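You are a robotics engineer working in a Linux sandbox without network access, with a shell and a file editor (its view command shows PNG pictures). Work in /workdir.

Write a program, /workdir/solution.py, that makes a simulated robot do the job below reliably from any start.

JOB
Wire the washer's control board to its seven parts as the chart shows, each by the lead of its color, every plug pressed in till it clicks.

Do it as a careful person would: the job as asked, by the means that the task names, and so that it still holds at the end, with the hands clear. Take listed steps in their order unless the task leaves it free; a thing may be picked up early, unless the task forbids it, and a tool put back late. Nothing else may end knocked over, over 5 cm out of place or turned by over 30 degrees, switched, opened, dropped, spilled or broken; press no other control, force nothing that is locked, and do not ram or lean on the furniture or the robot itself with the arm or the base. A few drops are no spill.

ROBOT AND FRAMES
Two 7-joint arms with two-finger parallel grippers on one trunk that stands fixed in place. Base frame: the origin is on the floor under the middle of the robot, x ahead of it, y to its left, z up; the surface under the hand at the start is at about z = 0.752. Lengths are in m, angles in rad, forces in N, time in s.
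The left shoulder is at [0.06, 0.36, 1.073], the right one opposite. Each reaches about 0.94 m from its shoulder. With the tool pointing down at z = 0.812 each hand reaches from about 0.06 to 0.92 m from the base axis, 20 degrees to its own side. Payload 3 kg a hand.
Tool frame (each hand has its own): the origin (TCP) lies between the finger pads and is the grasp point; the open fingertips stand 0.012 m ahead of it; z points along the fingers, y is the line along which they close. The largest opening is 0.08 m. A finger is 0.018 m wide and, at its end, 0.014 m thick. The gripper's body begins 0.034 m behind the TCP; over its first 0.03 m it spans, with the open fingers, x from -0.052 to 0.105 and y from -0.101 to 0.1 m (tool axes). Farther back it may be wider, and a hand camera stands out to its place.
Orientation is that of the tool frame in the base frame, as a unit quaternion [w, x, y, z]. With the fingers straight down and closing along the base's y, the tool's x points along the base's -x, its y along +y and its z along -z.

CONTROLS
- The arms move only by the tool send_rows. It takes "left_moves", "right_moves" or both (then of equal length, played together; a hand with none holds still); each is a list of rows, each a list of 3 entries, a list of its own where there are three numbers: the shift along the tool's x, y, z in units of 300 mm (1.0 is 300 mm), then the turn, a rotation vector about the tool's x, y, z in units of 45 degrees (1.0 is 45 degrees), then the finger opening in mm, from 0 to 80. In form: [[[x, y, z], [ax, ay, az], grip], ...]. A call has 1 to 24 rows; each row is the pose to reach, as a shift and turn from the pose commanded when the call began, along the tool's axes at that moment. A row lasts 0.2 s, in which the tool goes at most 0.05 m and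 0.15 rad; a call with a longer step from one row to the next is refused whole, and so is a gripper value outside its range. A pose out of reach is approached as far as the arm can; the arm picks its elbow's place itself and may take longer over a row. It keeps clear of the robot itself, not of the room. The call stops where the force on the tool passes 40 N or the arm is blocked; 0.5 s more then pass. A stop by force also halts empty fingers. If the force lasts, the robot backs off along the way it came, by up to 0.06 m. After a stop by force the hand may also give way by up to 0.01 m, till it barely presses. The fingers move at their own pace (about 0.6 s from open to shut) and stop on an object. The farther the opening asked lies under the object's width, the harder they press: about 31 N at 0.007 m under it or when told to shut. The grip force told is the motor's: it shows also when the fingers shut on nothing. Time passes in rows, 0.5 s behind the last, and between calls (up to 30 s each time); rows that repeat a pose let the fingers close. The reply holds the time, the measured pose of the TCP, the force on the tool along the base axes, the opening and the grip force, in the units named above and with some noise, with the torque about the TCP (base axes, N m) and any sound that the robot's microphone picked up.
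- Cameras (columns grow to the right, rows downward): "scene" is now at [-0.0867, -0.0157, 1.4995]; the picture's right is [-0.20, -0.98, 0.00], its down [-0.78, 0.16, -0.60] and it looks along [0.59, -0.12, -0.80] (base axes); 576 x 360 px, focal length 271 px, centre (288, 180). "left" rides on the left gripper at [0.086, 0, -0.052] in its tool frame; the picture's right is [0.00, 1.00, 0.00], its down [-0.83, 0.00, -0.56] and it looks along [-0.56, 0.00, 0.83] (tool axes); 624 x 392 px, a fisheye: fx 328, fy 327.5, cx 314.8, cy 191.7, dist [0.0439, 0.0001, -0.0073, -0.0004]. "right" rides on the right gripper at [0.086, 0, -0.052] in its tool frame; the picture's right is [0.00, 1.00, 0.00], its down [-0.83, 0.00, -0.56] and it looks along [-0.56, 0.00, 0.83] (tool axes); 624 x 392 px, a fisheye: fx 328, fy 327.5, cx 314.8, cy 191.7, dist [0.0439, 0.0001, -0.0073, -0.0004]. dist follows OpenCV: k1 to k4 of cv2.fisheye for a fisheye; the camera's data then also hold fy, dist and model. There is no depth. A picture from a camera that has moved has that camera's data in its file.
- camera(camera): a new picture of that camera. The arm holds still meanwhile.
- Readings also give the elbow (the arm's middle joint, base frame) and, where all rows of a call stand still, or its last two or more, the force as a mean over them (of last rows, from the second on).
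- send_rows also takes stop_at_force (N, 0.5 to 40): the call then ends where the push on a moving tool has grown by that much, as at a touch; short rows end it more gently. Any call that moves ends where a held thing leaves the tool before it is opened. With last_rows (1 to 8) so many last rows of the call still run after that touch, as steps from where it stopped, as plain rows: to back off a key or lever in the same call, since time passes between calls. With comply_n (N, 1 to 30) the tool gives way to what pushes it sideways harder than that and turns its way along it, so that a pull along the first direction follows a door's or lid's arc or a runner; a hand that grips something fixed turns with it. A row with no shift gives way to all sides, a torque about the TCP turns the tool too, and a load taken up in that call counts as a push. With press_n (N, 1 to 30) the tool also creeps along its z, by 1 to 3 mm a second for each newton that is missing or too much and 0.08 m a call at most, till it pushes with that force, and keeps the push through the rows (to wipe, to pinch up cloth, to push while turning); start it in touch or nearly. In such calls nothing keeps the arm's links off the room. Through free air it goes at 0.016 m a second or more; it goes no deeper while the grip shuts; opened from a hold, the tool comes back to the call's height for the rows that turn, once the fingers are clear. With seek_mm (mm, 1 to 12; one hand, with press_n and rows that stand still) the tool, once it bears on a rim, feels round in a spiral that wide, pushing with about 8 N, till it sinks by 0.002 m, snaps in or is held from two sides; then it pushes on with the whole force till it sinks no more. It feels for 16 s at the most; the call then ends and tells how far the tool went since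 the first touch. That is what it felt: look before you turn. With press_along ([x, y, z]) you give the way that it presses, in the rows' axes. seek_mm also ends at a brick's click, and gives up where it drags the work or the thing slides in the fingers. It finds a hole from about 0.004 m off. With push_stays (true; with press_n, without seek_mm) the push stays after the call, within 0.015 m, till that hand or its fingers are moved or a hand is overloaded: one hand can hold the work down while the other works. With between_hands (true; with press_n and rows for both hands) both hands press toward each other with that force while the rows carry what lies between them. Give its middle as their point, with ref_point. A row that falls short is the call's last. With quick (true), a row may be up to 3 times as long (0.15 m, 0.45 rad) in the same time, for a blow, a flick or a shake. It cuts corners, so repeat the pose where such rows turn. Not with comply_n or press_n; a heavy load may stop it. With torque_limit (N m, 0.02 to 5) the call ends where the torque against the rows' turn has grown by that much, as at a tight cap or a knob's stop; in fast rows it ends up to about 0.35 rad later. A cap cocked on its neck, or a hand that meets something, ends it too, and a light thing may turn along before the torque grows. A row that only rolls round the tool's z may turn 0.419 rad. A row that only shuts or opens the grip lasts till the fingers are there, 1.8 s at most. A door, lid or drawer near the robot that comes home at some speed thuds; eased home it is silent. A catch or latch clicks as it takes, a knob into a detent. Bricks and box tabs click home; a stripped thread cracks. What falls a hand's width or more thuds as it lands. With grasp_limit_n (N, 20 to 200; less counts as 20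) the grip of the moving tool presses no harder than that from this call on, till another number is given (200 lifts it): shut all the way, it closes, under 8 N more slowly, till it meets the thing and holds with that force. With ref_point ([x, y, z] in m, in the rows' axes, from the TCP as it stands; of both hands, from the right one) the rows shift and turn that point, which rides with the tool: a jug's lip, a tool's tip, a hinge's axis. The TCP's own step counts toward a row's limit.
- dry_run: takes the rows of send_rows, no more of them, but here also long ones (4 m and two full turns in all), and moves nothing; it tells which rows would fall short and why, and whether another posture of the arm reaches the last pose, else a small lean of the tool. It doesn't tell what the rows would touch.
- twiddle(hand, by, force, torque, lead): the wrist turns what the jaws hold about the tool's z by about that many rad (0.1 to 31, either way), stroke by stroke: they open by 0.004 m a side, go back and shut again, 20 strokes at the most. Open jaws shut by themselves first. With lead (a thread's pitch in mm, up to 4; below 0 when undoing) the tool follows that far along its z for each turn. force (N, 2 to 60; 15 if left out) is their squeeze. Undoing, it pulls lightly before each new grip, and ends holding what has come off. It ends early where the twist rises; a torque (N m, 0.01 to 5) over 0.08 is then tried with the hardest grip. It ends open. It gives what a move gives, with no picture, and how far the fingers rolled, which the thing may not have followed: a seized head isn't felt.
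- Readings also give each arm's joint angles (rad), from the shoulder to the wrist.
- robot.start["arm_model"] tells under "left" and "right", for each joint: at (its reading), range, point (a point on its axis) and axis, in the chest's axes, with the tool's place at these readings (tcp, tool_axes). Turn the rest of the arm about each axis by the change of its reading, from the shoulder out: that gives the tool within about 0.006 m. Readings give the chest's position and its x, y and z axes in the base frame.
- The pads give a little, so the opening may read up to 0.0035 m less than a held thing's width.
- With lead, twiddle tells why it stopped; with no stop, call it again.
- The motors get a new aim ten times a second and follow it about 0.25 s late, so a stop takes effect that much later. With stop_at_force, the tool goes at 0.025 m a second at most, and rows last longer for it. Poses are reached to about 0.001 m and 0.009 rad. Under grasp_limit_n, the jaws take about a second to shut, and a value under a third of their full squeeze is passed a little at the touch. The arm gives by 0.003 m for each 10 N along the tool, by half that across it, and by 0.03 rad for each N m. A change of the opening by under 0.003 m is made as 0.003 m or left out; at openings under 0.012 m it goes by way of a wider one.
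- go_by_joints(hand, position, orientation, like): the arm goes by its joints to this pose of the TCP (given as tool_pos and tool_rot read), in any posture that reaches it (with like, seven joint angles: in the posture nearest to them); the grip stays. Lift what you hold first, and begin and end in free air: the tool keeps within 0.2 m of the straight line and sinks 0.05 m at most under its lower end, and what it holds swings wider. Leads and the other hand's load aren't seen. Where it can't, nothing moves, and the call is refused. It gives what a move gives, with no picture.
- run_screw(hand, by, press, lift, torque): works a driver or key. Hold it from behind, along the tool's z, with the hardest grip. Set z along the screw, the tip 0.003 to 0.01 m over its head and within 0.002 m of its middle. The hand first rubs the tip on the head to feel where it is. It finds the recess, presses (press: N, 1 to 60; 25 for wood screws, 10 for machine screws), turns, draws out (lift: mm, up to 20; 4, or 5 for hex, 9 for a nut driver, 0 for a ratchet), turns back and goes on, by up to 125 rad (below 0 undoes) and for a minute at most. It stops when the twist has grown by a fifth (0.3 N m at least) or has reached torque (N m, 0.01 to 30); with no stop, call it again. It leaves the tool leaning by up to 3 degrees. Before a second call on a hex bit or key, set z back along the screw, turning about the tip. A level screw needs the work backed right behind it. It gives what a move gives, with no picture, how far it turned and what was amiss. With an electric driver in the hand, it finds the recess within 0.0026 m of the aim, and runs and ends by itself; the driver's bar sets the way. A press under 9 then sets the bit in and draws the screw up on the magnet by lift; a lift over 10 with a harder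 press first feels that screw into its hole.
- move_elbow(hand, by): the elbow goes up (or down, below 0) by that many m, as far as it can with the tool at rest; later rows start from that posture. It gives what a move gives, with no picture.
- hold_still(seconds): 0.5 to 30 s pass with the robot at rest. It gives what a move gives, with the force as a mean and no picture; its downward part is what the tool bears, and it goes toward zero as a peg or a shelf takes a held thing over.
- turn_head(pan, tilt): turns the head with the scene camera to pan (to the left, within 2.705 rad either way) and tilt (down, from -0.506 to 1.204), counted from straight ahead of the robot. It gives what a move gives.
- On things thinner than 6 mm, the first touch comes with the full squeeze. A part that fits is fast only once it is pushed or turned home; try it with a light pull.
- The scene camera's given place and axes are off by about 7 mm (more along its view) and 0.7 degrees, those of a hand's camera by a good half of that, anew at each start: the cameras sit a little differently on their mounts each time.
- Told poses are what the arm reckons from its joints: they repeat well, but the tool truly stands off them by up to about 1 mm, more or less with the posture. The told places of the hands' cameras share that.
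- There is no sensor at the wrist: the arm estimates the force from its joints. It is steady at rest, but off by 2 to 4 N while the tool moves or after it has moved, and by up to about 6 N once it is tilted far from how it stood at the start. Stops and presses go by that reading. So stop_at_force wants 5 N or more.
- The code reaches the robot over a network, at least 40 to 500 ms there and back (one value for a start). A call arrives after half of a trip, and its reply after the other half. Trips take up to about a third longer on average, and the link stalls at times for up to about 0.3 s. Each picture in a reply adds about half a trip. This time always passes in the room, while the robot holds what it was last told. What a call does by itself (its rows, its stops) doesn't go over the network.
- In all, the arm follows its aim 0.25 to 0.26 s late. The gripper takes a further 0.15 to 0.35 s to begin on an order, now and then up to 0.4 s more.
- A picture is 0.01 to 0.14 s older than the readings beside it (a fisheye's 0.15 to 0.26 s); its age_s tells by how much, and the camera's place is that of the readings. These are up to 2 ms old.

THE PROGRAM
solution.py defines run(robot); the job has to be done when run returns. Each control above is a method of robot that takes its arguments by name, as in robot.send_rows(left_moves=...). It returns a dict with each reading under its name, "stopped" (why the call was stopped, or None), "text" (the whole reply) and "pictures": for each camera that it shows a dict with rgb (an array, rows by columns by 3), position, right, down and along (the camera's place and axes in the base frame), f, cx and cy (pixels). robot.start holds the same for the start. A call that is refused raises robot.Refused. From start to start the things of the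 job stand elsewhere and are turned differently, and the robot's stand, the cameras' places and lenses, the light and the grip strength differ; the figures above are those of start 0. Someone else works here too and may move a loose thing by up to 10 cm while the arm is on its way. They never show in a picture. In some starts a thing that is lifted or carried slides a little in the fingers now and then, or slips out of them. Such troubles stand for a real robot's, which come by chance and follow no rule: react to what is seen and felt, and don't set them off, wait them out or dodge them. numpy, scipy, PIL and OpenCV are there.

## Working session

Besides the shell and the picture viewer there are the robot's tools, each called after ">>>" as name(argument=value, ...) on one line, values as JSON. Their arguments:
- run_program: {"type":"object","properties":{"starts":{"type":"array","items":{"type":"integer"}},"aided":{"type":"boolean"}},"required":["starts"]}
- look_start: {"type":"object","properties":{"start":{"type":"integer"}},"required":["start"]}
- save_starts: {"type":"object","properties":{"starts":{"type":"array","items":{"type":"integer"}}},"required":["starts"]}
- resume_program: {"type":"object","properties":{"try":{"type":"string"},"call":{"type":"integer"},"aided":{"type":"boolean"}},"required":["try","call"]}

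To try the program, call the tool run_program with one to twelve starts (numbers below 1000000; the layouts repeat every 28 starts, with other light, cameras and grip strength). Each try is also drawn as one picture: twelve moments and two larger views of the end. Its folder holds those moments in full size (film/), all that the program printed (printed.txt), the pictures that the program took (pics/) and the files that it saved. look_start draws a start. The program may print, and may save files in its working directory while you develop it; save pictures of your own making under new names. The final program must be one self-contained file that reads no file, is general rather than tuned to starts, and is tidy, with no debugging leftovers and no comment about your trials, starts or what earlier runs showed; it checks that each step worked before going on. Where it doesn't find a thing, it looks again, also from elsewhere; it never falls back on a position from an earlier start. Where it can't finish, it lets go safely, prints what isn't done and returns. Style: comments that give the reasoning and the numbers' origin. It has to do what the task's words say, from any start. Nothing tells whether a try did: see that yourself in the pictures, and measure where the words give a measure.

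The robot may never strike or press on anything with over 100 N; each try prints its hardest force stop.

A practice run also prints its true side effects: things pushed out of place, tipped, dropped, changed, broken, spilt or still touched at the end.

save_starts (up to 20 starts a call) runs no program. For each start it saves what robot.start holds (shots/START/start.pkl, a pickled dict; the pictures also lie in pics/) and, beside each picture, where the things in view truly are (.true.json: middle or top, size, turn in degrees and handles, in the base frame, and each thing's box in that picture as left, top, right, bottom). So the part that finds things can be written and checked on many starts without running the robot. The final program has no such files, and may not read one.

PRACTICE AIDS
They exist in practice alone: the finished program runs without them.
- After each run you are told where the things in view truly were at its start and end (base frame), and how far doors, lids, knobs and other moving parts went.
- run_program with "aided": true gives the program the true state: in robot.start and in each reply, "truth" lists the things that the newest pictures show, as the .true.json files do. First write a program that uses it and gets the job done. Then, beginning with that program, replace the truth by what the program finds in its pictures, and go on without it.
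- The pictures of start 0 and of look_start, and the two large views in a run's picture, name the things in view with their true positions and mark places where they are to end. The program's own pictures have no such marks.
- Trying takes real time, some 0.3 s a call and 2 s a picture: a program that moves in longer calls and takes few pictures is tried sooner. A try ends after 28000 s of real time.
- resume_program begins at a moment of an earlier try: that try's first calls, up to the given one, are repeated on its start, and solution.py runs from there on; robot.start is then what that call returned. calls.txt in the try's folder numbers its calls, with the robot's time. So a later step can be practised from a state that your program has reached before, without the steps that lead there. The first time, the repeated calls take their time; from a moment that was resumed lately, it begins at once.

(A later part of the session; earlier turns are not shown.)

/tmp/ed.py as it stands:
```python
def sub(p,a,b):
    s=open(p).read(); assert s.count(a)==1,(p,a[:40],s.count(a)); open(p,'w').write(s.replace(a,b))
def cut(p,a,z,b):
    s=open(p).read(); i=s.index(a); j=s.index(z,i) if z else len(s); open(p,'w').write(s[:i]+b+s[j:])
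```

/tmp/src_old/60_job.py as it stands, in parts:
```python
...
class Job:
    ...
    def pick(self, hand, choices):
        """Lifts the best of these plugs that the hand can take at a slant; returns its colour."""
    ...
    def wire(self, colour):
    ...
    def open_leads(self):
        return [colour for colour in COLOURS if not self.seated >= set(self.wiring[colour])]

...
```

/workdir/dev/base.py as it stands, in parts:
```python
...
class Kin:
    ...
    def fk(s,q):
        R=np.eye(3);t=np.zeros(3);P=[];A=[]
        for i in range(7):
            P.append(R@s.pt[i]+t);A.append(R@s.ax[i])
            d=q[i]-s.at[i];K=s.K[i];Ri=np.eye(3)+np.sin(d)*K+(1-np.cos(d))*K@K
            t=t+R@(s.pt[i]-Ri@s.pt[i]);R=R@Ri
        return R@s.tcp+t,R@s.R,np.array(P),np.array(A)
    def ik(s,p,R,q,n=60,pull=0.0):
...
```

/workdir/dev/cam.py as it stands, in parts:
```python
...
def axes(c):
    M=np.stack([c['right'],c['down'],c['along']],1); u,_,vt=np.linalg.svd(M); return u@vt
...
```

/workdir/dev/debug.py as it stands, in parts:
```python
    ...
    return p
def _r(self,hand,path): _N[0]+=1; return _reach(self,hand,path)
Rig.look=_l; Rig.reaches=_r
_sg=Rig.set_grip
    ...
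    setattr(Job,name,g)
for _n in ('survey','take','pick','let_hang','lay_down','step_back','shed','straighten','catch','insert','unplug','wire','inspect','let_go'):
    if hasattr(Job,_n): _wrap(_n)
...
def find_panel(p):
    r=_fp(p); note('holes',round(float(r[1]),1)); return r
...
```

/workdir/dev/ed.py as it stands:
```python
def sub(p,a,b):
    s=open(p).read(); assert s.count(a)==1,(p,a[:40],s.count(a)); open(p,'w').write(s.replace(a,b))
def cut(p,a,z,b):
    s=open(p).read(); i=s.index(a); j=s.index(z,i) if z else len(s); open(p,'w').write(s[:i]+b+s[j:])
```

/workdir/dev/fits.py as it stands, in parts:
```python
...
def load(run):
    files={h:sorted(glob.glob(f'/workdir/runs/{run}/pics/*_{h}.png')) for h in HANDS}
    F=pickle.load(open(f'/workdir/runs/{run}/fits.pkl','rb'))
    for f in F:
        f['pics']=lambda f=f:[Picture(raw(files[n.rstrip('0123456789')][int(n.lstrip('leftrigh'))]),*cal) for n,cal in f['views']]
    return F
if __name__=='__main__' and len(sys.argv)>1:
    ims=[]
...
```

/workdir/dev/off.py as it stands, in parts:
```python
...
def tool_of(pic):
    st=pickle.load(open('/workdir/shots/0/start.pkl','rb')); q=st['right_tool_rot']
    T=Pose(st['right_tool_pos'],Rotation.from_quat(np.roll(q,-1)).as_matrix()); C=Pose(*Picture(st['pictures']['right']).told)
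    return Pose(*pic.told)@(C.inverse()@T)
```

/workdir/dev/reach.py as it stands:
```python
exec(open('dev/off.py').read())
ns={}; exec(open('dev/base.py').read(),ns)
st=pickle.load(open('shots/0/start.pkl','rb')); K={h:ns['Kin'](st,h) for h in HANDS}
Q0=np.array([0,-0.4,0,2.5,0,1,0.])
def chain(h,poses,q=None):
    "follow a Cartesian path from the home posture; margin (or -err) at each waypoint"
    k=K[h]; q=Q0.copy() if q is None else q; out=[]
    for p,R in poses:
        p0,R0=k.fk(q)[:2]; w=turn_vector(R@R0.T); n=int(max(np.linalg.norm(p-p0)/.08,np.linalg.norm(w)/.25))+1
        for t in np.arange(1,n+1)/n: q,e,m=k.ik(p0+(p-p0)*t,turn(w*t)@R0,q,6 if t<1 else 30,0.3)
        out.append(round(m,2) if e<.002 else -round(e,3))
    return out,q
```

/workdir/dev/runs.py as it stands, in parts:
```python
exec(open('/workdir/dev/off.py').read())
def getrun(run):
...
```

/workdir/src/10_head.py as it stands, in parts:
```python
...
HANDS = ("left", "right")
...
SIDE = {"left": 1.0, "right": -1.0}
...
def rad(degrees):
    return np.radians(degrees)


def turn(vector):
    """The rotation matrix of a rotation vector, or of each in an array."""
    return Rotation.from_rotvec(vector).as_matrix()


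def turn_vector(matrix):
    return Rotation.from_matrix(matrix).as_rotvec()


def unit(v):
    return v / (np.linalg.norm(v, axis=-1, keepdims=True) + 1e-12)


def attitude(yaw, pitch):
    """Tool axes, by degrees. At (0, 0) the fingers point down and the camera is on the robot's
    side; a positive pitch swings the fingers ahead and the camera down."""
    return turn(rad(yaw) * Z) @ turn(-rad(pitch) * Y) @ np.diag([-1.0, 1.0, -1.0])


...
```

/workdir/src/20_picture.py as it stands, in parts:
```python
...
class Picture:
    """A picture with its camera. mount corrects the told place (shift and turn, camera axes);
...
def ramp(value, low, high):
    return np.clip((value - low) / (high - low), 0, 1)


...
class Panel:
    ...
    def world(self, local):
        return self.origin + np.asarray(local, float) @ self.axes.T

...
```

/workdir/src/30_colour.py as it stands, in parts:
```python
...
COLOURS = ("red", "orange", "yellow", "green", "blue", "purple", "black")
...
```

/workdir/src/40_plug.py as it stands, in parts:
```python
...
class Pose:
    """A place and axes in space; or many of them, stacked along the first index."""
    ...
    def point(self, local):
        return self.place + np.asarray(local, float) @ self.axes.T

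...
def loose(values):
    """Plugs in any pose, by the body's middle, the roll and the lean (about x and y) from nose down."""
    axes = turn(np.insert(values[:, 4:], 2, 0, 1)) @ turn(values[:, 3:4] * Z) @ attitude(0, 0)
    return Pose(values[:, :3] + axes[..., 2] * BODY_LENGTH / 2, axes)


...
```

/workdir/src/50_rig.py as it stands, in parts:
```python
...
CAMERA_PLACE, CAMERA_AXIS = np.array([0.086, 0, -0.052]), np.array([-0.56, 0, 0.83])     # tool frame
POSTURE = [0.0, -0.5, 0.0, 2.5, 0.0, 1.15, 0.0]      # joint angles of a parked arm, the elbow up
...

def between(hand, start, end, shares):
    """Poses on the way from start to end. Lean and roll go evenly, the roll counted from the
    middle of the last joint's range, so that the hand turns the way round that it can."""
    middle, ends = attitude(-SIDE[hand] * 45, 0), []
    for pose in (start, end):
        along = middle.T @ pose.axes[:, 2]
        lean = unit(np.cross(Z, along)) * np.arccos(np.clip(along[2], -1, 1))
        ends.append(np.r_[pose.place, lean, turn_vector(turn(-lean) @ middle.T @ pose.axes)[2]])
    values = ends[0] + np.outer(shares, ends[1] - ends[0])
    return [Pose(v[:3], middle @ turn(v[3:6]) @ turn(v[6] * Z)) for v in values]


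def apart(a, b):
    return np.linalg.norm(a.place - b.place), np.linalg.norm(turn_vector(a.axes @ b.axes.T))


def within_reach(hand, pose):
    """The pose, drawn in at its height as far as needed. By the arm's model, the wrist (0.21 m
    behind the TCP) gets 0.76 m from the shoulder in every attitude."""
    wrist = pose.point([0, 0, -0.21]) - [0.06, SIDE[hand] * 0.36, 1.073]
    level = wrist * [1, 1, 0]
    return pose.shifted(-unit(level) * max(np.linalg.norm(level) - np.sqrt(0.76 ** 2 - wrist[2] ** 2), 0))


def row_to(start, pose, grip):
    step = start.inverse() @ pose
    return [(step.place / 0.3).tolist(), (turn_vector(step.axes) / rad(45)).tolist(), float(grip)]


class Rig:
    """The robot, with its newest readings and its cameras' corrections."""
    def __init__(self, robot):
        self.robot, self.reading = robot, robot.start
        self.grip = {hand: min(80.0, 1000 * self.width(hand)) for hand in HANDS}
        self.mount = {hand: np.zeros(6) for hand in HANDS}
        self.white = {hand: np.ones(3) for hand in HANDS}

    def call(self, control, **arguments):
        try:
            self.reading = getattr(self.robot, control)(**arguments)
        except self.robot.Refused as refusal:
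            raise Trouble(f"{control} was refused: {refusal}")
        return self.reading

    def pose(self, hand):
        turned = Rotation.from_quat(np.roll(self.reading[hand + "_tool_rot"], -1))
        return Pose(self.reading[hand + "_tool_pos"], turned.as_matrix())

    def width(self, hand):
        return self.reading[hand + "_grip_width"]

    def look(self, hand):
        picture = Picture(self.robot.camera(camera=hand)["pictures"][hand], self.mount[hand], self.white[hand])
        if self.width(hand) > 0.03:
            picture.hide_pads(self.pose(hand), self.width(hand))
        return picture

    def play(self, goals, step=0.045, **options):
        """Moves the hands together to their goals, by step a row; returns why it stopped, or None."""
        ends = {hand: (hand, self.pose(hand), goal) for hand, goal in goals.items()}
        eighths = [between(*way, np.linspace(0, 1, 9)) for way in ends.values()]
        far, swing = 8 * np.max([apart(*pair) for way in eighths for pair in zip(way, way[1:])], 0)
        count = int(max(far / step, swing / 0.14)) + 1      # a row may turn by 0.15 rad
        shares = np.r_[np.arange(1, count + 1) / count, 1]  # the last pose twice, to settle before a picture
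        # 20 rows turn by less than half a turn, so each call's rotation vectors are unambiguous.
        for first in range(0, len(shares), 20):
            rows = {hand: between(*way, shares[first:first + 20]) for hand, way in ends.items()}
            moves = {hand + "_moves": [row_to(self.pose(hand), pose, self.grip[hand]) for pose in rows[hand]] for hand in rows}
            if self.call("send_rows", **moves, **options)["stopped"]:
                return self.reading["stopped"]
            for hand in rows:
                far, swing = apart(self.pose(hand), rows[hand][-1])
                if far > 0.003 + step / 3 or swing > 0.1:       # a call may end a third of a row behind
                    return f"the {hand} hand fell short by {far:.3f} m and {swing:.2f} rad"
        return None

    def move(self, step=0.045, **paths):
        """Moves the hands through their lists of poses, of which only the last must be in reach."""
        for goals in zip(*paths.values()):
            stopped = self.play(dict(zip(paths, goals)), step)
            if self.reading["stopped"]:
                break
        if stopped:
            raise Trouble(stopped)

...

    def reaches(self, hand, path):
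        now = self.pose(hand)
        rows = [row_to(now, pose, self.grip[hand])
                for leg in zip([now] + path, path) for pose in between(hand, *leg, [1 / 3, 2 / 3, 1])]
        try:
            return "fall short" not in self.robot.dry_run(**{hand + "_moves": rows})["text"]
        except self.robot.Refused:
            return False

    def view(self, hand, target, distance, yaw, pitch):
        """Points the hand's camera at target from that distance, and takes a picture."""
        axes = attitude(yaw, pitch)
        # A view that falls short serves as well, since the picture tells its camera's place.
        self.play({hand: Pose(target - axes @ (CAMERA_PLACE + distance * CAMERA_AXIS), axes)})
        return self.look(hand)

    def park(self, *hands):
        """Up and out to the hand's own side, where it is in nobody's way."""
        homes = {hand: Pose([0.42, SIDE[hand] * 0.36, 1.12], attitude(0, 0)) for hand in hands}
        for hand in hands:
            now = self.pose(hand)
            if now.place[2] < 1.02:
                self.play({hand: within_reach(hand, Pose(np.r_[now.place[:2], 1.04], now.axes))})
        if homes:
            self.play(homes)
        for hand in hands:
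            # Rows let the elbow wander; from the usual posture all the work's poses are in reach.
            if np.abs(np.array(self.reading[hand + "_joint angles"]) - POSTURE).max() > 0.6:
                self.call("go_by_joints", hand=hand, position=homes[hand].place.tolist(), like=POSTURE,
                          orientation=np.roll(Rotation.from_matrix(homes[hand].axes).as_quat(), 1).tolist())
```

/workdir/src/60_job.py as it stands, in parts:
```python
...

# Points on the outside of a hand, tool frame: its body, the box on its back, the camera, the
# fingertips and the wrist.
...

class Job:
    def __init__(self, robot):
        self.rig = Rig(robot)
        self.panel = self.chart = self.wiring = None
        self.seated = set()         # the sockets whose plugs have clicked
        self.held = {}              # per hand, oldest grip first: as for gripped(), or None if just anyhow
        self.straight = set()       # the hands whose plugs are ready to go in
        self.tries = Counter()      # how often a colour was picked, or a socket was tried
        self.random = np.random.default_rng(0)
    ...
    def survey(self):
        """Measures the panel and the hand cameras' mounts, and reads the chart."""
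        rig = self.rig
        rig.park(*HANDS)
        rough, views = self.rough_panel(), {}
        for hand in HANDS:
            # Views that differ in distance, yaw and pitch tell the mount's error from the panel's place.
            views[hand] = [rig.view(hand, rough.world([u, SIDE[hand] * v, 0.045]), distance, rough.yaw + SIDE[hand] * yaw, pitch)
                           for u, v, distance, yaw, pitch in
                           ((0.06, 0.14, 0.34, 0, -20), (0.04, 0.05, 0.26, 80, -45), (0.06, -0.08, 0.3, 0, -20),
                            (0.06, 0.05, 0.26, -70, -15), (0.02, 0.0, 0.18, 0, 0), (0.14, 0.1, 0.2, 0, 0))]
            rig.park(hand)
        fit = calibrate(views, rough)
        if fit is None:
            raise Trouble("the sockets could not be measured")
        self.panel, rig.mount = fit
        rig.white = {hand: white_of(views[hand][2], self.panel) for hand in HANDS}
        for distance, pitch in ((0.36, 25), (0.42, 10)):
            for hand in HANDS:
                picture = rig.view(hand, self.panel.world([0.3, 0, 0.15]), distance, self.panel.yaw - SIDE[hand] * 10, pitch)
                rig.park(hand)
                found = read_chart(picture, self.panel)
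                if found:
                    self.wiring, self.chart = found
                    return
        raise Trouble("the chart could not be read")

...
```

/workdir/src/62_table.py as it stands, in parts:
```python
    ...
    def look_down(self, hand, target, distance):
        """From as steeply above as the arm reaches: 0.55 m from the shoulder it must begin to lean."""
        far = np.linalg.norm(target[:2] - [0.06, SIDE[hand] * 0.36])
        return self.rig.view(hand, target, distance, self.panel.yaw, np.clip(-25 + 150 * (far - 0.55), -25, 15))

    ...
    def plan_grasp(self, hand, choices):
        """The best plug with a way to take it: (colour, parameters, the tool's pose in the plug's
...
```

```bash
cd /workdir && grep -E "elbow [a-e]|TROUBLE|fell|short|reach" runs/019_start7/log.txt | cut -c1-230 | head -16; tail -5 runs/019_start7/log.txt | cut -c1-400; grep -m2 "move_elbow" runs/019_start7/log.txt | cut -c1-300
cat > dev/ikfit.py <<'E'
exec(open('/workdir/dev/reach.py').read())
def rowposes(c,h):
    P=Pose(*c['p0'][h]); return [P@Pose(np.array(r[0])*.3,turn(np.array(r[1])*rad(45))) for r in c['k'][h+'_moves']]
def data(runs):
    out=[]
    for r in runs:
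        for c in pickle.load(open(f'/workdir/runs/{r}/calls.pkl','rb')):
            if c['control']=='send_rows' and not c['stopped']:
                for h in HANDS:
                    if h+'_moves' in c['k']:
                        ps=rowposes(c,h); q0,q1=np.array(c['q0'][h]),np.array(c['q1'][h])
                        out.append((h,q0,q1,ps,c))
    return out
E
cat > /tmp/t.py <<'E'
exec(open('dev/ikfit.py').read())
D=data(['019_start7','019_start4'])
n=0
for h,q0,q1,ps,c in D[22:75]:
    q=q0
    for p in ps:
        p0,R0=K[h].fk(q)[:2]; w=turn_vector(p.axes@R0.T)
        for t in (.5,1): q,e,m=K[h].ik(p0+(p.place-p0)*t,turn(w*t)@R0,q,3,0)
    print(h[0],len(ps),c['who'][2][:6],np.round(q1,2),np.round(q-q1,2),round(e,3))
E
python3 /tmp/t.py
```

```text
 146.1 #71    move_elbow [] stopped: None heard: None [-3.  4. -3.] [-1.  1.  1.] ['left hand out of reach, approached as far as the arm can: row 1']
 146.1 #71 elbow a left ([0.1539, 0.3289, 1.3837], [-0.166, 0.059, 0.593, 1.95, 1.728, 1.171, -0.464]) -> [0.1531, 0.329, 1.384] [-0.164, 0.059, 0.593, 1.951, 1.73, 1.169, -0.464]
 147.1 #72    move_elbow [] stopped: None heard: None [-3.  4. -3.] [-1.  1.  1.] ['right hand out of reach, approached as far as the arm can: row 1']
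 147.1 #72 elbow a right ([0.105, -0.365, 1.396], [-0.086, -0.117, -0.017, 1.845, 0.773, 1.532, 1.388]) -> [0.105, -0.365, 1.396] [-0.086, -0.117, -0.017, 1.845, 0.773, 1.532, 1.388]
 153.4 #75    move_elbow [] stopped: None heard: None [-3.  4. -2.] [-1.  3. -0.] ['left hand out of reach, approached as far as the arm can: row 1']
 153.4 #75 elbow b left ([0.251, 0.2691, 1.322], [0.182, 0.497, 0.738, 1.466, 1.569, 0.675, 1.143]) -> [0.24, 0.2592, 1.3262] [0.293, 0.457, 0.576, 1.466, 1.639, 0.731, 1.143]
 154.3 #76    move_elbow [] stopped: None heard: None [-3.  4. -2.] [-1.  3. -0.] ['right hand out of reach, approached as far as the arm can: row 1']
 154.3 #76 elbow b right ([0.1319, -0.38, 1.391], [-0.126, -0.023, -0.134, 2.04, 1.449, 1.805, 1.107]) -> [0.1319, -0.38, 1.391] [-0.126, -0.023, -0.134, 2.04, 1.449, 1.805, 1.107]
 169.5 #82    move_elbow [] stopped: None heard: None [0. 1. 1.] [-0.  1.  1.] ['left hand out of reach, approached as far as the arm can: row 1']
 169.5 #82 elbow c left ([0.096, 0.3141, 1.394], [0.061, -0.098, 0.559, 2.36, 0.848, 0.269, -0.99]) -> [0.096, 0.3141, 1.394] [0.061, -0.098, 0.559, 2.36, 0.848, 0.269, -0.99]
 170.4 #83    move_elbow [] stopped: None heard: None [0. 1. 1.] [-1.  1.  1.] ['right hand out of reach, approached as far as the arm can: row 1']
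 170.4 #83 elbow c right ([0.1169, -0.3439, 1.3941], [0.112, -0.073, 0.112, 1.669, 0.003, 1.546, -1.346]) -> [0.1169, -0.3439, 1.3941] [0.112, -0.073, 0.112, 1.669, 0.003, 1.546, -1.346]
 177.5 #87    move_elbow [] stopped: None heard: None [ 1.  3. -0.] [-0. -0.  1.] ['left hand out of reach, approached as far as the arm can: row 1']
 177.5 #87 elbow d left ([0.3001, 0.2459, 1.263], [0.23, 0.752, 0.752, 1.775, 0.374, -0.051, -0.986]) -> [0.2651, 0.2101, 1.278] [0.468, 0.661, 0.517, 1.67, 1.079, 0.07, -1.522]
 178.5 #88    move_elbow [] stopped: None heard: None [ 1.  2. -0.] [-0. -0.  1.] ['right hand out of reach, approached as far as the arm can: row 1']
 178.5 #88 elbow d right ([0.117, -0.344, 1.3941], [0.112, -0.073, 0.112, 1.669, 0.003, 1.546, -1.346]) -> [0.117, -0.344, 1.3941] [0.112, -0.073, 0.112, 1.669, 0.003, 1.546, -1.346]
 304.2 #139    go_by_joints [] stopped: None heard: None [-2.  6. -3.] [-0.  1.  0.] []
 306.9 #140    play left miss [-0.6  6.8  6.3] [-0.354  0.004  0.   ] [-0.4, 0.0, 0.3] [0.869, 1.117, -0.517, 0.641, 0.777, 1.278, 2.075] the left hand fell short by 0.009 m and 0.35 rad
 308.2 #141    play left miss [-2.   7.1  4.6] [-0.257  0.209  1.363] [-0.2, 1.6, 0.7] [0.812, 1.215, -0.49, 0.431, 0.712, 1.368, 1.958] the left hand fell short by 0.009 m and 1.40 rad
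 320.3 #146    go_by_joints [] stopped: None heard: None [-1.  1.  2.] [-2.  1.  1.] []
 320.3 #146 left hand would fall short: row 2 (row 2: the arm is stretched; short by 0.472 m and 0.0 rad; no clear posture reaches the last pose from here)
 146.1 #71    move_elbow [] stopped: None heard: None [-3.  4. -3.] [-1.  1.  1.] ['left hand out of reach, approached as far as the arm can: row 1']
 147.1 #72    move_elbow [] stopped: None heard: None [-3.  4. -3.] [-1.  1.  1.] ['right hand out of reach, approached as far as the arm can: row 1']
l 8 run [ 0.05  0.36 -0.17  1.23  0.2   1.65  0.94] [ 0.01  0.01 -0.01 -0.02  0.01  0.01 -0.  ] 0.0
l 14 straig [ 0.05 -0.12 -0.14  1.85  0.77  1.52  1.39] [ 0. -0. -0. -0. -0.  0.  0.] 0.0
r 14 straig [ 0.56  0.05 -0.15  1.96  1.75  1.2  -0.46] [ 0.03  0.   -0.03 -0.    0.    0.01  0.  ] 0.0
r 6 straig [ 0.72  0.4   0.01  1.48  1.83  0.88 -0.4 ] [ 0.02 -0.   -0.03  0.    0.01  0.    0.  ] 0.0
l 7 straig [ 0.   -0.02 -0.26  2.04  1.45  1.8   1.11] [ 0. -0. -0.  0.  0. -0. -0.] 0.0
r 7 straig [ 0.72  0.4   0.01  1.48  1.83  0.88 -0.4 ] [ 0. -0. -0.  0.  0. -0. -0.] 0.0
r 3 straig [ 0.67  0.3   0.    1.62  1.84  0.95 -0.44] [ 0.01  0.   -0.01 -0.   -0.   -0.    0.  ] 0.0
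r 4 straig [ 0.55  0.1  -0.06  1.88  1.78  1.13 -0.46] [ 0.01  0.   -0.02  0.    0.    0.01 -0.  ] 0.0
l 13 run [ 0.14 -0.07  0.08  1.66  0.01  1.55  1.8 ] [ 0. -0. -0.  0. -0. -0. -0.] 0.0
r 13 run [ 0.56 -0.08  0.06  2.37  0.77  0.23 -0.95] [ 0.02 -0.   -0.01  0.   -0.    0.    0.01] 0.0
l 20 run [ 0.2  -0.07  0.02  1.66  0.    1.55 -0.94] [ 0.01 -0.   -0.01  0.    0.   -0.    0.  ] 0.0
r 20 run [ 0.56 -0.09  0.06  2.37  0.75  0.24 -0.92] [ 0.    0.   -0.   -0.    0.02 -0.   -0.02] 0.0
l 4 run [ 0.21 -0.07  0.02  1.66 -0.    1.55 -1.34] [ 0. -0. -0.  0.  0. -0. -0.] 0.0
r 4 run [ 0.56 -0.08  0.06  2.37  0.78  0.25 -0.96] [-0.   -0.    0.    0.   -0.02 -0.01  0.01] 0.0
r 6 <modul [ 0.96  0.25 -0.06  2.14  0.55 -0.04 -0.51] [-0.06 -0.    0.06  0.01 -0.05 -0.01  0.04] 0.0
r 7 <modul [ 0.29  0.37  0.43  1.85  0.86  0.61 -1.56] [ 0.01  0.   -0.01 -0.01 -0.    0.    0.  ] 0.0
r 4 run [ 0.46  0.66  0.52  1.68  1.04  0.06 -1.49] [ 0.   -0.    0.   -0.    0.02 -0.   -0.02] 0.0
l 6 bring [ 0.21 -0.06  0.02  2.06 -0.    1.14 -1.34] [ 0. -0. -0.  0. -0. -0. -0.] 0.0
r 6 bring [ 0.48  0.3   0.15  1.89  0.47  0.74 -1.26] [ 0.02  0.   -0.02 -0.01  0.    0.01 -0.01] 0.0
l 13 bring [ 0.7   0.65  0.04  1.34 -0.03  1.15  0.74] [-0.03  0.01  0.04 -0.01 -0.03  0.01  0.02] 0.0
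r 13 bring [ 0.08  0.31 -0.1   1.86  0.54  1.05 -1.89] [-0.02 -0.    0.02  0.01 -0.   -0.    0.  ] 0.0
l 5 bring [ 0.7   0.81  0.04  1.41 -0.04  0.92  0.74] [ 0.  0. -0. -0.  0.  0.  0.] 0.0
r 5 bring [ 0.05  0.42 -0.07  1.91  0.61  0.91 -1.98] [ 0.01 -0.   -0.01 -0.   -0.    0.    0.  ] 0.0
l 4 run [ 0.69  0.68  0.05  1.37 -0.03  1.09  0.74] [ 0.  0. -0. -0.  0.  0. -0.] 0.0
l 20 straig [-0.32  0.58  0.59  1.86  1.33  1.07 -0.74] [ 0.    0.   -0.   -0.   -0.    0.01 -0.  ] 0.0
r 20 straig [ 0.4   0.38 -0.23  1.84  0.87  1.    0.83] [-0.   -0.   -0.    0.    0.01 -0.   -0.  ] 0.0
l 4 straig [-0.41  0.67  0.6   1.82  1.38  1.25 -0.82] [ 0. -0.  0.  0.  0. -0.  0.] 0.0
r 4 straig [ 0.44  0.38 -0.25  1.83  0.91  1.    1.26] [ 0.    0.   -0.   -0.    0.01  0.01 -0.  ] 0.0
l 6 straig [-0.09  0.84  0.68  1.58  1.49  0.94 -0.8 ] [ 0.    0.01  0.   -0.    0.    0.   -0.01] 0.0
l 8 straig [-0.09  0.85  0.69  1.58  1.5   0.94 -0.81] [ 0. -0. -0. -0. -0. -0.  0.] 0.0
r 8 straig [ 0.12  0.58 -0.09  1.83  1.64  1.57  0.74] [-0.02 -0.    0.02 -0.   -0.01 -0.01 -0.  ] 0.0
l 3 straig [-0.17  0.79  0.68  1.66  1.49  1.01 -0.82] [ 0. -0. -0. -0. -0. -0.  0.] 0.0
l 4 straig [-0.36  0.7   0.63  1.8   1.42  1.18 -0.82] [-0. -0. -0.  0. -0.  0. -0.] 0.0
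l 2 bring [-0.37  0.62  0.65  1.81  1.43  1.19 -0.76] [-0.    0.    0.   -0.    0.    0.   -0.01] 0.0
l 13 bring [-0.6  -0.72  0.5   2.52  0.34  1.29 -0.31] [-0.02 -0.01  0.02 -0.    0.01  0.01 -0.01] 0.0
r 13 bring [ 0.77  0.51 -0.43  1.67  0.24  1.01  1.83] [ 0.02  0.01 -0.03 -0.    0.02  0.01 -0.01] 0.0
r 20 bring [ 0.4   0.47  0.    1.67 -0.    1.   -0.8 ] [ 0.   -0.   -0.    0.    0.01 -0.   -0.  ] 0.0
r 15 bring [ 0.15  0.49  0.29  1.66 -0.16  1.02 -2.65] [-0.01 -0.    0.01  0.01 -0.01 -0.01  0.  ] 0.0
r 4 bring [ 0.24  0.85  0.26  1.17 -0.22  1.14 -2.64] [ 0.    0.   -0.01  0.    0.01 -0.   -0.  ] 0.0
r 3 bring [ 0.24  0.92  0.25  1.19 -0.23  1.05 -2.63] [ 0. -0. -0. -0.  0.  0. -0.] 0.0
r 5 run [ 0.22  0.68  0.27  1.18 -0.17  1.3  -2.66] [-0.01  0.    0.02  0.   -0.01  0.    0.01] 0.0
l 20 run [-0.6  -0.72  0.49  2.52  0.33  1.29 -0.3 ] [ 0. -0.  0. -0. -0.  0. -0.] 0.0
r 20 run [-0.01 -0.47  0.09  2.44  0.05  1.17 -0.36] [ 0.01 -0.01 -0.01  0.   -0.   -0.    0.01] 0.0
l 4 run [-0.6  -0.72  0.5   2.52  0.33  1.29 -0.3 ] [-0.  0. -0.  0.  0.  0. -0.] 0.0
r 4 run [-0.12 -0.63  0.1   2.54  0.06  1.23 -0.06] [-0.  0.  0. -0. -0. -0. -0.] 0.0
r 14 run [-0.19  0.61  0.07  1.74  0.84  1.11  0.92] [-0.01 -0.    0.01  0.    0.   -0.   -0.  ] 0.0
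r 8 run [-0.06  0.36 -0.02  1.23  0.16  1.65  0.96] [-0.    0.01  0.   -0.01 -0.    0.01  0.01] 0.0
l 14 straig [-0.17  0.06  0.59  1.95  1.73  1.17 -0.46] [-0.04  0.    0.05 -0.   -0.   -0.   -0.  ] 0.0
r 14 straig [-0.09 -0.12 -0.02  1.85  0.77  1.53  1.39] [-0.   -0.    0.    0.    0.01  0.   -0.  ] 0.0
l 6 straig [ 0.18  0.49  0.74  1.48  1.59  0.67 -0.44] [ 0.03 -0.01 -0.04 -0.    0.01  0.01 -0.  ] 0.0
l 13 straig [0.18 0.5  0.74 1.47 1.57 0.68 1.14] [-0.   -0.    0.01  0.01  0.01 -0.01 -0.01] 0.0
r 13 straig [-0.13 -0.02 -0.13  2.04  1.45  1.8   1.11] [-0. -0.  0.  0.  0.  0.  0.] 0.0
l 13 straig [ 0.22  0.34  0.55  1.62  1.72  0.82 -0.47] [ 0.    0.   -0.01 -0.   -0.01  0.    0.01] 0.0
```

```bash
cd /workdir
cat > src/45_arm.py <<'E'


# ---------------------------------------------------------------------------- the arms

# Points on the outside of a hand, tool frame: its body, the box on its back, the camera, the
# fingertips and the wrist.
HAND_POINTS = np.array([[x, y, z] for x in (-0.03, 0.03) for y in (-0.1, -0.05, 0, 0.05, 0.1) for z in (-0.034, -0.1)]
                       + [[-0.055, 0, -0.06], [0.105, -0.02, -0.034], [0.105, 0.02, -0.034], [0.105, 0, -0.075]]
                       + [[0, -0.03, 0.012], [0, 0.03, 0.012]]
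                       + [[x, y, z] for x in (-0.055, 0.055) for y in (-0.055, 0.055) for z in (-0.15, -0.25)])
# A wall stands at the table's left end, 0.76 m from the panel's middle, and other work at its right end.
ROOM = 0.73


class Arm:
    """An arm's kinematics. Rows turn the joints by the least that does it and let the elbow drift,
    blind to the room; so each move is foreseen, and the elbow is swung first where that helps.
    Postures are rows of seven joint angles."""

    def __init__(self, start, hand):
        model, chest = start["arm_model"][hand], Pose(start["chest position"], np.transpose(start["chest axes"]))
        self.at, (self.low, self.high) = np.array(model["at"]), np.transpose(model["range"])
        self.low[3] = 0.5           # the elbow is straight at 0.47
        self.points, self.axes = chest.point(model["point"]), unit(np.array(model["axis"]) @ chest.axes.T)
        self.tool = chest @ Pose(model["tcp"], np.transpose(model["tool_axes"]))
        self.side = SIDE[hand]
        self.limit = 0.58           # how far the arm may go to its side, till the panel is found

    def links(self, postures):
        """The tool's poses, and the joints' points and axes."""
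        turns = turn(((postures - self.at)[..., None] * self.axes).reshape(-1, 3)).reshape(-1, 7, 3, 3)
        moved, points, axes = Pose(np.zeros(3), np.eye(3)), [], []
        for k in range(7):
            moved = moved @ Pose(self.points[k] - turns[:, k] @ self.points[k], turns[:, k])
            points.append(moved.place + moved.axes @ self.points[k])
            axes.append(moved.axes @ self.axes[k])
        return moved @ self.tool, np.stack(points, 1), np.stack(axes, 1)

    def toward(self, postures, goal, wish=0.0):
        """The postures that reach goal and differ least from postures + wish, and their strain:
        0 at ease, over 1 where the goal is missed or the arm is too far out."""
        for _ in range(3):
            tool, points, axes = self.links(postures)
            # A turn counts like a shift at 0.3 m from its axis.
            miss = np.c_[goal.place - tool.place, 0.3 * turn_vector(goal.axes @ tool.axes.transpose(0, 2, 1))]
            effect = np.concatenate([np.cross(axes, tool.place[:, None] - points), 0.3 * axes], -1)
            wish = wish + np.zeros_like(postures)
            rest = miss[..., None] - effect.transpose(0, 2, 1) @ wish[..., None]
            step = wish + (effect @ np.linalg.solve(effect.transpose(0, 2, 1) @ effect + 1e-4 * np.eye(6), rest))[..., 0]
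            postures, wish = np.clip(postures + np.clip(step, -0.4, 0.4), self.low, self.high), 0.0
        # The housings of elbow and wrist are drums, 0.13 m thick, that reach 0.13 m along their axes.
        drums = self.side * points[:, [3, 5], 1] + 0.065 * abs(axes[:, [3, 5], 1]) + 0.065
        out = np.maximum(drums.max(1), (self.side * goal.point(HAND_POINTS)[:, 1]).max()) - self.limit
        spare = np.minimum(postures - self.low, self.high - postures).min(1)
        return postures, (2 * ramp(np.linalg.norm(miss, axis=1), 0.001, 0.005) + 200 * np.maximum(out, 0)
                          + 0.4 * ramp(out, -0.04, 0) + 0.3 * ramp(spare, 0.3, 0) + 2 * ramp(points[:, 3, 2], 1.1, 0.95))

    def plan(self, posture, poses):
        """For a move through poses: (the postures of the swing before it, the last posture, the strain)."""
        tool, points, axes = self.links(posture[None])
        effect = np.c_[np.cross(axes[0], tool.place - points[0]), axes[0]]
        swing, wish = [np.array([posture, posture])], np.linalg.svd(effect.T)[2][6] * [[1], [-1]]
        for _ in range(12):
            swing.append(self.toward(swing[-1], tool.first(), 0.15 * wish)[0])
            wish = unit(swing[-1] - swing[-2])
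        swing = np.array(swing)
        postures, strain = self.toward(swing.reshape(-1, 7), tool.first())
        # Of the way to a posture, only what is worse than the present one counts.
        strain = np.maximum.accumulate(strain.reshape(-1, 2) - strain[0]).ravel()
        worst = strain * 0
        for pose in poses:
            postures, strain_there = self.toward(postures, pose)
            worst = np.maximum(worst, strain_there)
        # Shoulder or wrist flip over, into a narrow range, where joints 1 and 3, or 5, pass a right angle.
        flipping = 0.1 * (postures[:, [0, 2]] ** 2).sum(1) + ramp(abs(postures[:, 4]), 1.6, 2.8) + 0.5 * ramp(postures[:, 5], 0.4, -0.4)
        steps = np.arange(len(postures)) // 2
        best = np.argmin(np.maximum(strain, worst) + flipping + 0.1 * (steps > 0) + 0.01 * steps)
        return swing[1:steps[best] + 1, best % 2], postures[best], worst[best]
E
python3 - <<'E'
exec(open('dev/ed.py').read())
cut('src/60_job.py','# Points on the outside','class Job','')
cut('src/50_rig.py','def between(','def apart','''def between(hand, start, end, step):
    """The rows' poses from start to end, at most step apart. Lean and roll go evenly, the roll
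    counted from the middle of the last joint's range, so that the hand turns the way that it can."""
    middle, ends = attitude(-SIDE[hand] * 45, 0), []
    for pose in (start, end):
        along = middle.T @ pose.axes[:, 2]
        lean = unit(np.cross(Z, along)) * np.arccos(np.clip(along[2], -1, 1))
        ends.append(np.r_[pose.place, lean, turn_vector(turn(-lean) @ middle.T @ pose.axes)[2]])

    def at(share):
        v = ends[0] + share * (ends[1] - ends[0])
        return Pose(v[:3], middle @ turn(v[3:6]) @ turn(v[6] * Z))

    far, swing = 8 * np.max([apart(at(k / 8), at((k + 1) / 8)) for k in range(8)], 0)
    return at, int(max(far / step, swing / 0.14)) + 1       # a row may turn by 0.15 rad


''')
sub('src/50_rig.py','''    """The rows' poses from start to end, at most step apart. Lean and roll go evenly, the roll
    counted from the middle of the last joint's range, so that the hand turns the way that it can."""''','''    """The pose at each share of the way from start to end, and how many rows of that step it takes.
    Lean and roll go evenly, the roll counted from the middle of the last joint's range, so that the
    hand turns the way round that it can."""''')
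cut('src/50_rig.py','    def play(self','    def move(self','''    def foresee(self, hand, path):
        """Arm.plan for each leg of a path."""
        posture = np.array(self.reading[hand + "_joint angles"])
        for leg in zip([self.pose(hand)] + path, path):
            at, count = between(hand, *leg, 0.04)
            swing, posture, strain = self.arms[hand].plan(posture, [at((k + 1) / count) for k in range(count)])
            yield swing, strain

    def reaches(self, hand, path):
        return all(strain < 1 for _, strain in self.foresee(hand, path))

    def set_posture(self, hand, pose, like):
        self.call("go_by_joints", hand=hand, position=pose.place.tolist(), like=list(like),
                  orientation=np.roll(Rotation.from_matrix(pose.axes).as_quat(), 1).tolist())

    def play(self, goals, step=0.045, **options):
        """Moves the hands together to their goals, by step a row; returns why it stopped, or None."""
        ways = {hand: between(hand, self.pose(hand), goal, step) for hand, goal in goals.items()}
        for hand, goal in goals.items():
            far, turning = apart(self.pose(hand), goal)
            if far > 0.035 or turning > 0.2:
                (swing, strain), = self.foresee(hand, [goal])
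                if strain > 1:
                    return f"the {hand} arm has no room for this move"
                for posture in swing[::-2][::-1]:       # in steps of 0.3 rad, the tool stays within 3 mm
                    self.set_posture(hand, ways[hand][0](0), posture)
        count = max(count for _, count in ways.values())
        shares = np.r_[np.arange(1, count + 1) / count, 1]      # the last pose twice, to settle before a picture
        # 20 rows turn by less than half a turn, so each call's rotation vectors are unambiguous.
        for first in range(0, len(shares), 20):
            rows = {hand: [at(share) for share in shares[first:first + 20]] for hand, (at, _) in ways.items()}
            moves = {hand + "_moves": [row_to(self.pose(hand), pose, self.grip[hand]) for pose in rows[hand]] for hand in rows}
            if self.call("send_rows", **moves, **options)["stopped"]:
                return self.reading["stopped"]
            for hand in rows:
                far, turning = apart(self.pose(hand), rows[hand][-1])
                if far > 0.003 + step / 3 or turning > 0.1:     # a call may end a third of a row behind
                    return f"the {hand} hand fell short by {far:.3f} m and {turning:.2f} rad"
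        return None

''')
cut('src/50_rig.py','    def reaches(self, hand, path):\n        now','    def view(','')
sub('src/50_rig.py','''        self.mount = {''','''        self.arms = {hand: Arm(robot.start, hand) for hand in HANDS}
        self.mount = {''')
cut('src/50_rig.py','    def view(',None,'''    def view(self, hand, target, distance, yaw, pitch):
        """Points the hand's camera at target from that distance, and takes a picture."""
        axes = attitude(yaw, pitch)
        # A view from elsewhere serves as well, since the picture tells its camera's place.
        self.play({hand: within_reach(hand, Pose(target - axes @ (CAMERA_PLACE + distance * CAMERA_AXIS), axes))})
        return self.look(hand)

    def park(self, *hands):
        """Up and out to the hand's own side, where it is in nobody's way."""
        for hand in hands:
            now = self.pose(hand)
            home = Pose([0.42, SIDE[hand] * min(0.46, self.arms[hand].limit - 0.2), 1.12], attitude(0, 0))
            if now.place[2] < 1.02:
                self.play({hand: within_reach(hand, Pose(np.r_[now.place[:2], 1.04], now.axes))})
            if self.play({hand: home}) or np.abs(np.array(self.reading[hand + "_joint angles"]) - POSTURE).max() > 1:
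                self.set_posture(hand, home, POSTURE)
''')
sub('src/60_job.py','''        self.panel, rig.mount = fit
''','''        self.panel, rig.mount = fit
        for hand in HANDS:
            rig.arms[hand].limit = ROOM + SIDE[hand] * self.panel.origin[1]
''')
sub('dev/debug.py',"def _r(self,hand,path): _N[0]+=1; return _reach(self,hand,path)\nRig.look=_l; Rig.reaches=_r","Rig.look=_l")
E
cat > dev/mock.py <<'E'
# offline run of the choreography on the arm model (no vision, no leads)
exec(open('/workdir/dev/off.py').read())
ST=pickle.load(open('/workdir/shots/0/start.pkl','rb'))
WIRING=dict(red=(2,8),orange=(3,12),yellow=(1,7),green=(6,11),blue=(4,10),purple=(0,9),black=(5,13))
class Fake:
    class Refused(Exception): pass
    def __init__(s,start,py):
        s.start=dict(start); s.A={h:Arm(start,h) for h in HANDS}; s.q={h:np.array(start[h+'_joint angles']) for h in HANDS}; s.w={h:.08 for h in HANDS}
        s.py=py; s.out=-9; s.swings=0; s.log=[]; s.calls=0; s.start.update(s.reply()); s.low=9
    def pose(s,h): return s.A[h].links(s.q[h][None])[0].first()
    def reply(s,heard=None):
        r=dict(stopped=None,heard=heard,text='')
        for h in HANDS:
            P=s.pose(h); r[h+'_tool_pos']=P.place; r[h+'_tool_rot']=np.roll(Rotation.from_matrix(P.axes).as_quat(),1); r[h+'_joint angles']=s.q[h].copy(); r[h+'_grip_width']=s.w[h]
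        return r
    def note(s,h):
        T,P,A=s.A[h].links(s.q[h][None]); sd=SIDE[h]
        o=max((sd*P[0,[3,5],1]+.065*abs(A[0,[3,5],1])+.065).max(),(sd*T.first().point(HAND_POINTS)[:,1]).max())-sd*s.py
        s.out=max(s.out,o); s.low=min(s.low,P[0,3,2])
    def send_rows(s,**k):
        s.calls+=1
        hs=[h for h in HANDS if h+'_moves' in k]; P={h:s.pose(h) for h in hs}
        for i in range(len(k[hs[0]+'_moves'])):
            bad=False
            for h in hs:
                r=k[h+'_moves'][i]; g=P[h]@Pose(np.array(r[0])*.3,turn(np.array(r[1])*rad(45)))
                s.q[h]=s.A[h].toward(s.q[h][None],g)[0][0]; s.w[h]=max(r[2]/1000,s.shut[h]) if r[2]==0 else r[2]/1000; s.note(h)
                a,b=apart(s.pose(h),g)
                if a>.003 or b>.02:
                    s.q[h]=s.A[h].toward(s.q[h][None],g)[0][0]; a,b=apart(s.pose(h),g); bad|=a>.003 or b>.02
            if bad: break
        return s.reply('snap' if 'press_n' in k else None)
    shut={'left':.0155,'right':.0155}
    def go_by_joints(s,hand,position,orientation,like):
        g=Pose(position,Rotation.from_quat(np.roll(orientation,-1)).as_matrix()); q=np.array(like,float)[None]
        for _ in range(5): q=s.A[hand].toward(q,g)[0]
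        q0=s.q[hand]; big=abs(q[0]-q0).max()>.5
        for t in np.linspace(0,1,8 if big else 2)[1:]: s.q[hand]=q0+t*(q[0]-q0); s.note(hand)
        if big: s.log.append(('reset',hand,np.round(q0,1).tolist()))
        s.swings+=1; return s.reply()
    def hold_still(s,seconds): return s.reply()
_w=Rig.width
def width(self,hand):
    if sys._getframe(1).f_code.co_name=='straighten' and self.robot.w[hand]<.02: return self.robot.nose
    return _w(self,hand)
Rig.width=width; Rig.look=lambda self,hand:None
likeness=lambda *a,**k:None
RND=np.random.default_rng(1)
def fit_plug(views,poses,start,spread,trust=0): return poses(start[None]).first(),.9,start
KINK=[0]
def loose_plug(views,places):
    a=RND.uniform(0,6.3); v=np.r_[places.mean(0)+RND.normal(0,.012,3),RND.uniform(0,2),KINK[0]*np.cos(a),KINK[0]*np.sin(a)]; return loose(v[None]).first(),.9,v
def layout(s):
    st=pickle.load(open(f'/workdir/shots/{s}/start.pkl','rb')); pn,_=find_panel(Picture(st['pictures']['scene']))
    return st,np.round((pn.values[:2]-[.005,0])*20)/20+[.005,0]
def job_for(s,xy=None):
    st,p=layout(s); p=p if xy is None else xy
    f=Fake(st,p[1]); j=Job(f); j.panel=Panel(*p,.7395,0); j.chart=Panel(p[0]+.36,p[1],.74,0); j.wiring=WIRING
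    return j,f
_play=Rig.play
def play(self,goals,*a,**k):
    r=_play(self,goals,*a,**k)
    if r:
        fr=sys._getframe(1)
        while fr.f_code.co_name in('move','lower'): fr=fr.f_back
        h='left' if 'left' in r else 'right'
        self.robot.log.append((fr.f_code.co_name,fr.f_lineno,r[4:22],np.round(goals[h].place,2).tolist(),np.round(self.robot.q[h],1).tolist()))
    return r
Rig.play=play
def lead(j,f,hand,colour,values):
    f.nose=RND.choice([.0075,.011]); f.log.append(colour)
    j.look_down(hand,j.panel.world([.08,SIDE[hand]*.33,0]),.42); j.look_down(hand,np.r_[values[0],values[1]+SIDE[hand]*.085,.74],.24)
    plan=j.plan_grasp(hand,[(0,colour,values)])
    if not plan: f.log.append('NO PLAN'); return
    if plan[-1] is None: f.log.append('loose')
    try: j.pick(hand,*plan)
    except Trouble as t: f.log.append(('pick',str(t)))
    try: j.wire(colour)
    except Trouble as t: f.log.append(('WIRE',str(t))); j.held={}; j.straight=set(); j.rig.park(*HANDS)
def whole(xy,s=0):
    j,f=job_for(s,xy)
    for h in HANDS: j.rig.arms[h].limit=ROOM+SIDE[h]*xy[1]
    j.rig.park(*HANDS)
    for hand,colour,u in (('left','blue',-.08),('left','orange',.03),('left','yellow',.12),('left','green',.24),('right','purple',-.08),('right','red',.05),('right','black',.15)):
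        sd=SIDE[hand]; lead(j,f,hand,colour,np.array([xy[0]+u+RND.normal(0,.02),xy[1]+sd*RND.uniform(.25,.34),-sd*rad(90)+RND.uniform(-.5,.5)]))
    out=[];c=None
    for l in f.log:
        if l in COLOURS: c=l
        elif not out or (c,l[:3])!=(out[-1][0],out[-1][1][:3]): out.append((c,l))
    print(xy,'out',round(f.out,3),'low',round(f.low,2),'swings',f.swings,'calls',f.calls,'open',j.open_leads())
    for o in out[:int(os.environ.get('N',6))]: print('    ',o)
if __name__=='__main__':
    for xy in eval(sys.argv[1]) if len(sys.argv)>1 else [(.355,.05),(.405,-.15),(.605,-.1),(.605,0),(.505,-.1)]: whole(np.array(xy))
E
time python3 dev/mock.py
```

```text
[0.355 0.05 ] out 0.73 low 1.17 swings 88 calls 525 open []
     ('blue', ('bring', 1021, 'right arm has no r', [0.43, 0.08, 0.99], [-0.0, 0.1, 0.6, 2.5, 2.0, 1.2, 0.5]))
     ('orange', ('bring', 1021, 'right arm has no r', [0.43, 0.08, 0.97], [-0.0, 0.2, 0.6, 2.5, 2.0, 1.2, 0.4]))
     ('yellow', ('bring', 1021, 'right arm has no r', [0.43, 0.26, 0.99], [-1.4, -0.6, 2.2, 2.1, 2.5, 1.3, 0.8]))
     ('green', ('reset', 'right', [-1.1, -0.8, 0.7, 2.5, 0.5, 1.3, -0.7]))
     ('purple', 'loose')
     ('purple', ('pick', 872, 'right arm has no r', [0.31, -0.34, 0.88], [-1.1, -0.9, 2.0, 2.9, 1.8, 0.8, 1.2]))
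[ 0.405 -0.15 ] out 0.716 low 1.11 swings 84 calls 512 open []
     ('yellow', ('bring', 1021, 'right arm has no r', [0.48, 0.06, 0.99], [-0.1, 0.2, 0.6, 2.4, 1.9, 1.2, 0.5]))
     ('purple', ('bring', 1021, 'left arm has no ro', [0.48, -0.12, 0.99], [0.0, 0.3, 0.6, 2.3, 2.0, 1.1, 0.5]))
     ('red', ('pick', 873, 'right arm has no r', [0.44, -0.69, 1.1], [-0.8, 0.1, 0.1, 1.9, 0.2, 1.8, 0.4]))
     ('red', ('pick', 'the right arm has no room for this move'))
     ('red', ('bring', 1021, 'left arm has no ro', [0.48, -0.05, 0.99], [-0.0, 0.2, 0.5, 2.4, 1.9, 1.3, 0.5]))
     ('black', ('bring', 1021, 'left arm has no ro', [0.48, -0.36, 0.99], [-1.5, -0.9, 2.2, 1.6, 2.6, 1.2, 1.0]))
[ 0.605 -0.1  ] out 0.73 low 1.08 swings 84 calls 673 open ['black']
     ('green', ('bring', 1015, 'left arm has no ro', [0.6, -0.23, 0.99], [0.6, 0.0, -0.2, 2.0, 0.0, 1.2, -1.2]))
     ('green', ('straighten', 908, 'left arm has no ro', [0.68, 0.0, 1.0], [0.9, 1.1, -0.2, 0.7, 0.2, 1.4, 0.8]))
     ('purple', ('pick', 873, 'right arm has no r', [0.55, -0.64, 1.1], [-0.4, 0.2, -0.2, 1.7, 0.4, 1.8, 0.5]))
     ('purple', ('pick', 'the right arm has no room for this move'))
     ('black', ('straighten', 908, 'left arm has no ro', [0.68, -0.28, 1.02], [0.4, 0.8, 0.3, 1.4, 0.2, 0.7, -1.2]))
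     ('black', ('step_back', 1114, 'left arm has no ro', [0.68, -0.24, 0.94], [0.4, 0.8, 0.3, 1.4, 0.2, 0.7, -1.2]))
[0.605 0.   ] out 0.729 low 1.07 swings 50 calls 531 open []
     ('orange', ('reset', 'left', [-1.1, -0.7, 0.6, 2.5, 0.4, 1.3, -0.7]))
     ('yellow', ('bring', 1021, 'right arm has no r', [0.68, 0.21, 0.99], [0.3, 0.8, 0.3, 1.4, 1.7, 1.0, 0.8]))
     ('green', 'loose')
     ('green', ('reset', 'right', [-1.1, -0.8, 0.7, 2.5, 0.5, 1.3, -0.7]))
     ('purple', ('reset', 'right', [-1.1, -0.8, 0.7, 2.5, 0.5, 1.3, -0.7]))
     ('black', ('bring', 1021, 'left arm has no ro', [0.68, -0.21, 0.99], [0.4, 0.8, 0.2, 1.4, 1.8, 1.0, 0.9]))
[ 0.505 -0.1  ] out 0.726 low 1.1 swings 38 calls 520 open []
     ('purple', ('reset', 'left', [-1.4, -1.0, 0.9, 2.5, 0.7, 1.5, -0.9]))
     ('black', ('bring', 1021, 'left arm has no ro', [0.58, -0.31, 0.99], [0.5, 0.8, 0.3, 1.4, 2.0, 0.9, 0.7]))
real	1m20.769s
user	1m19.255s
sys	0m0.335s
```

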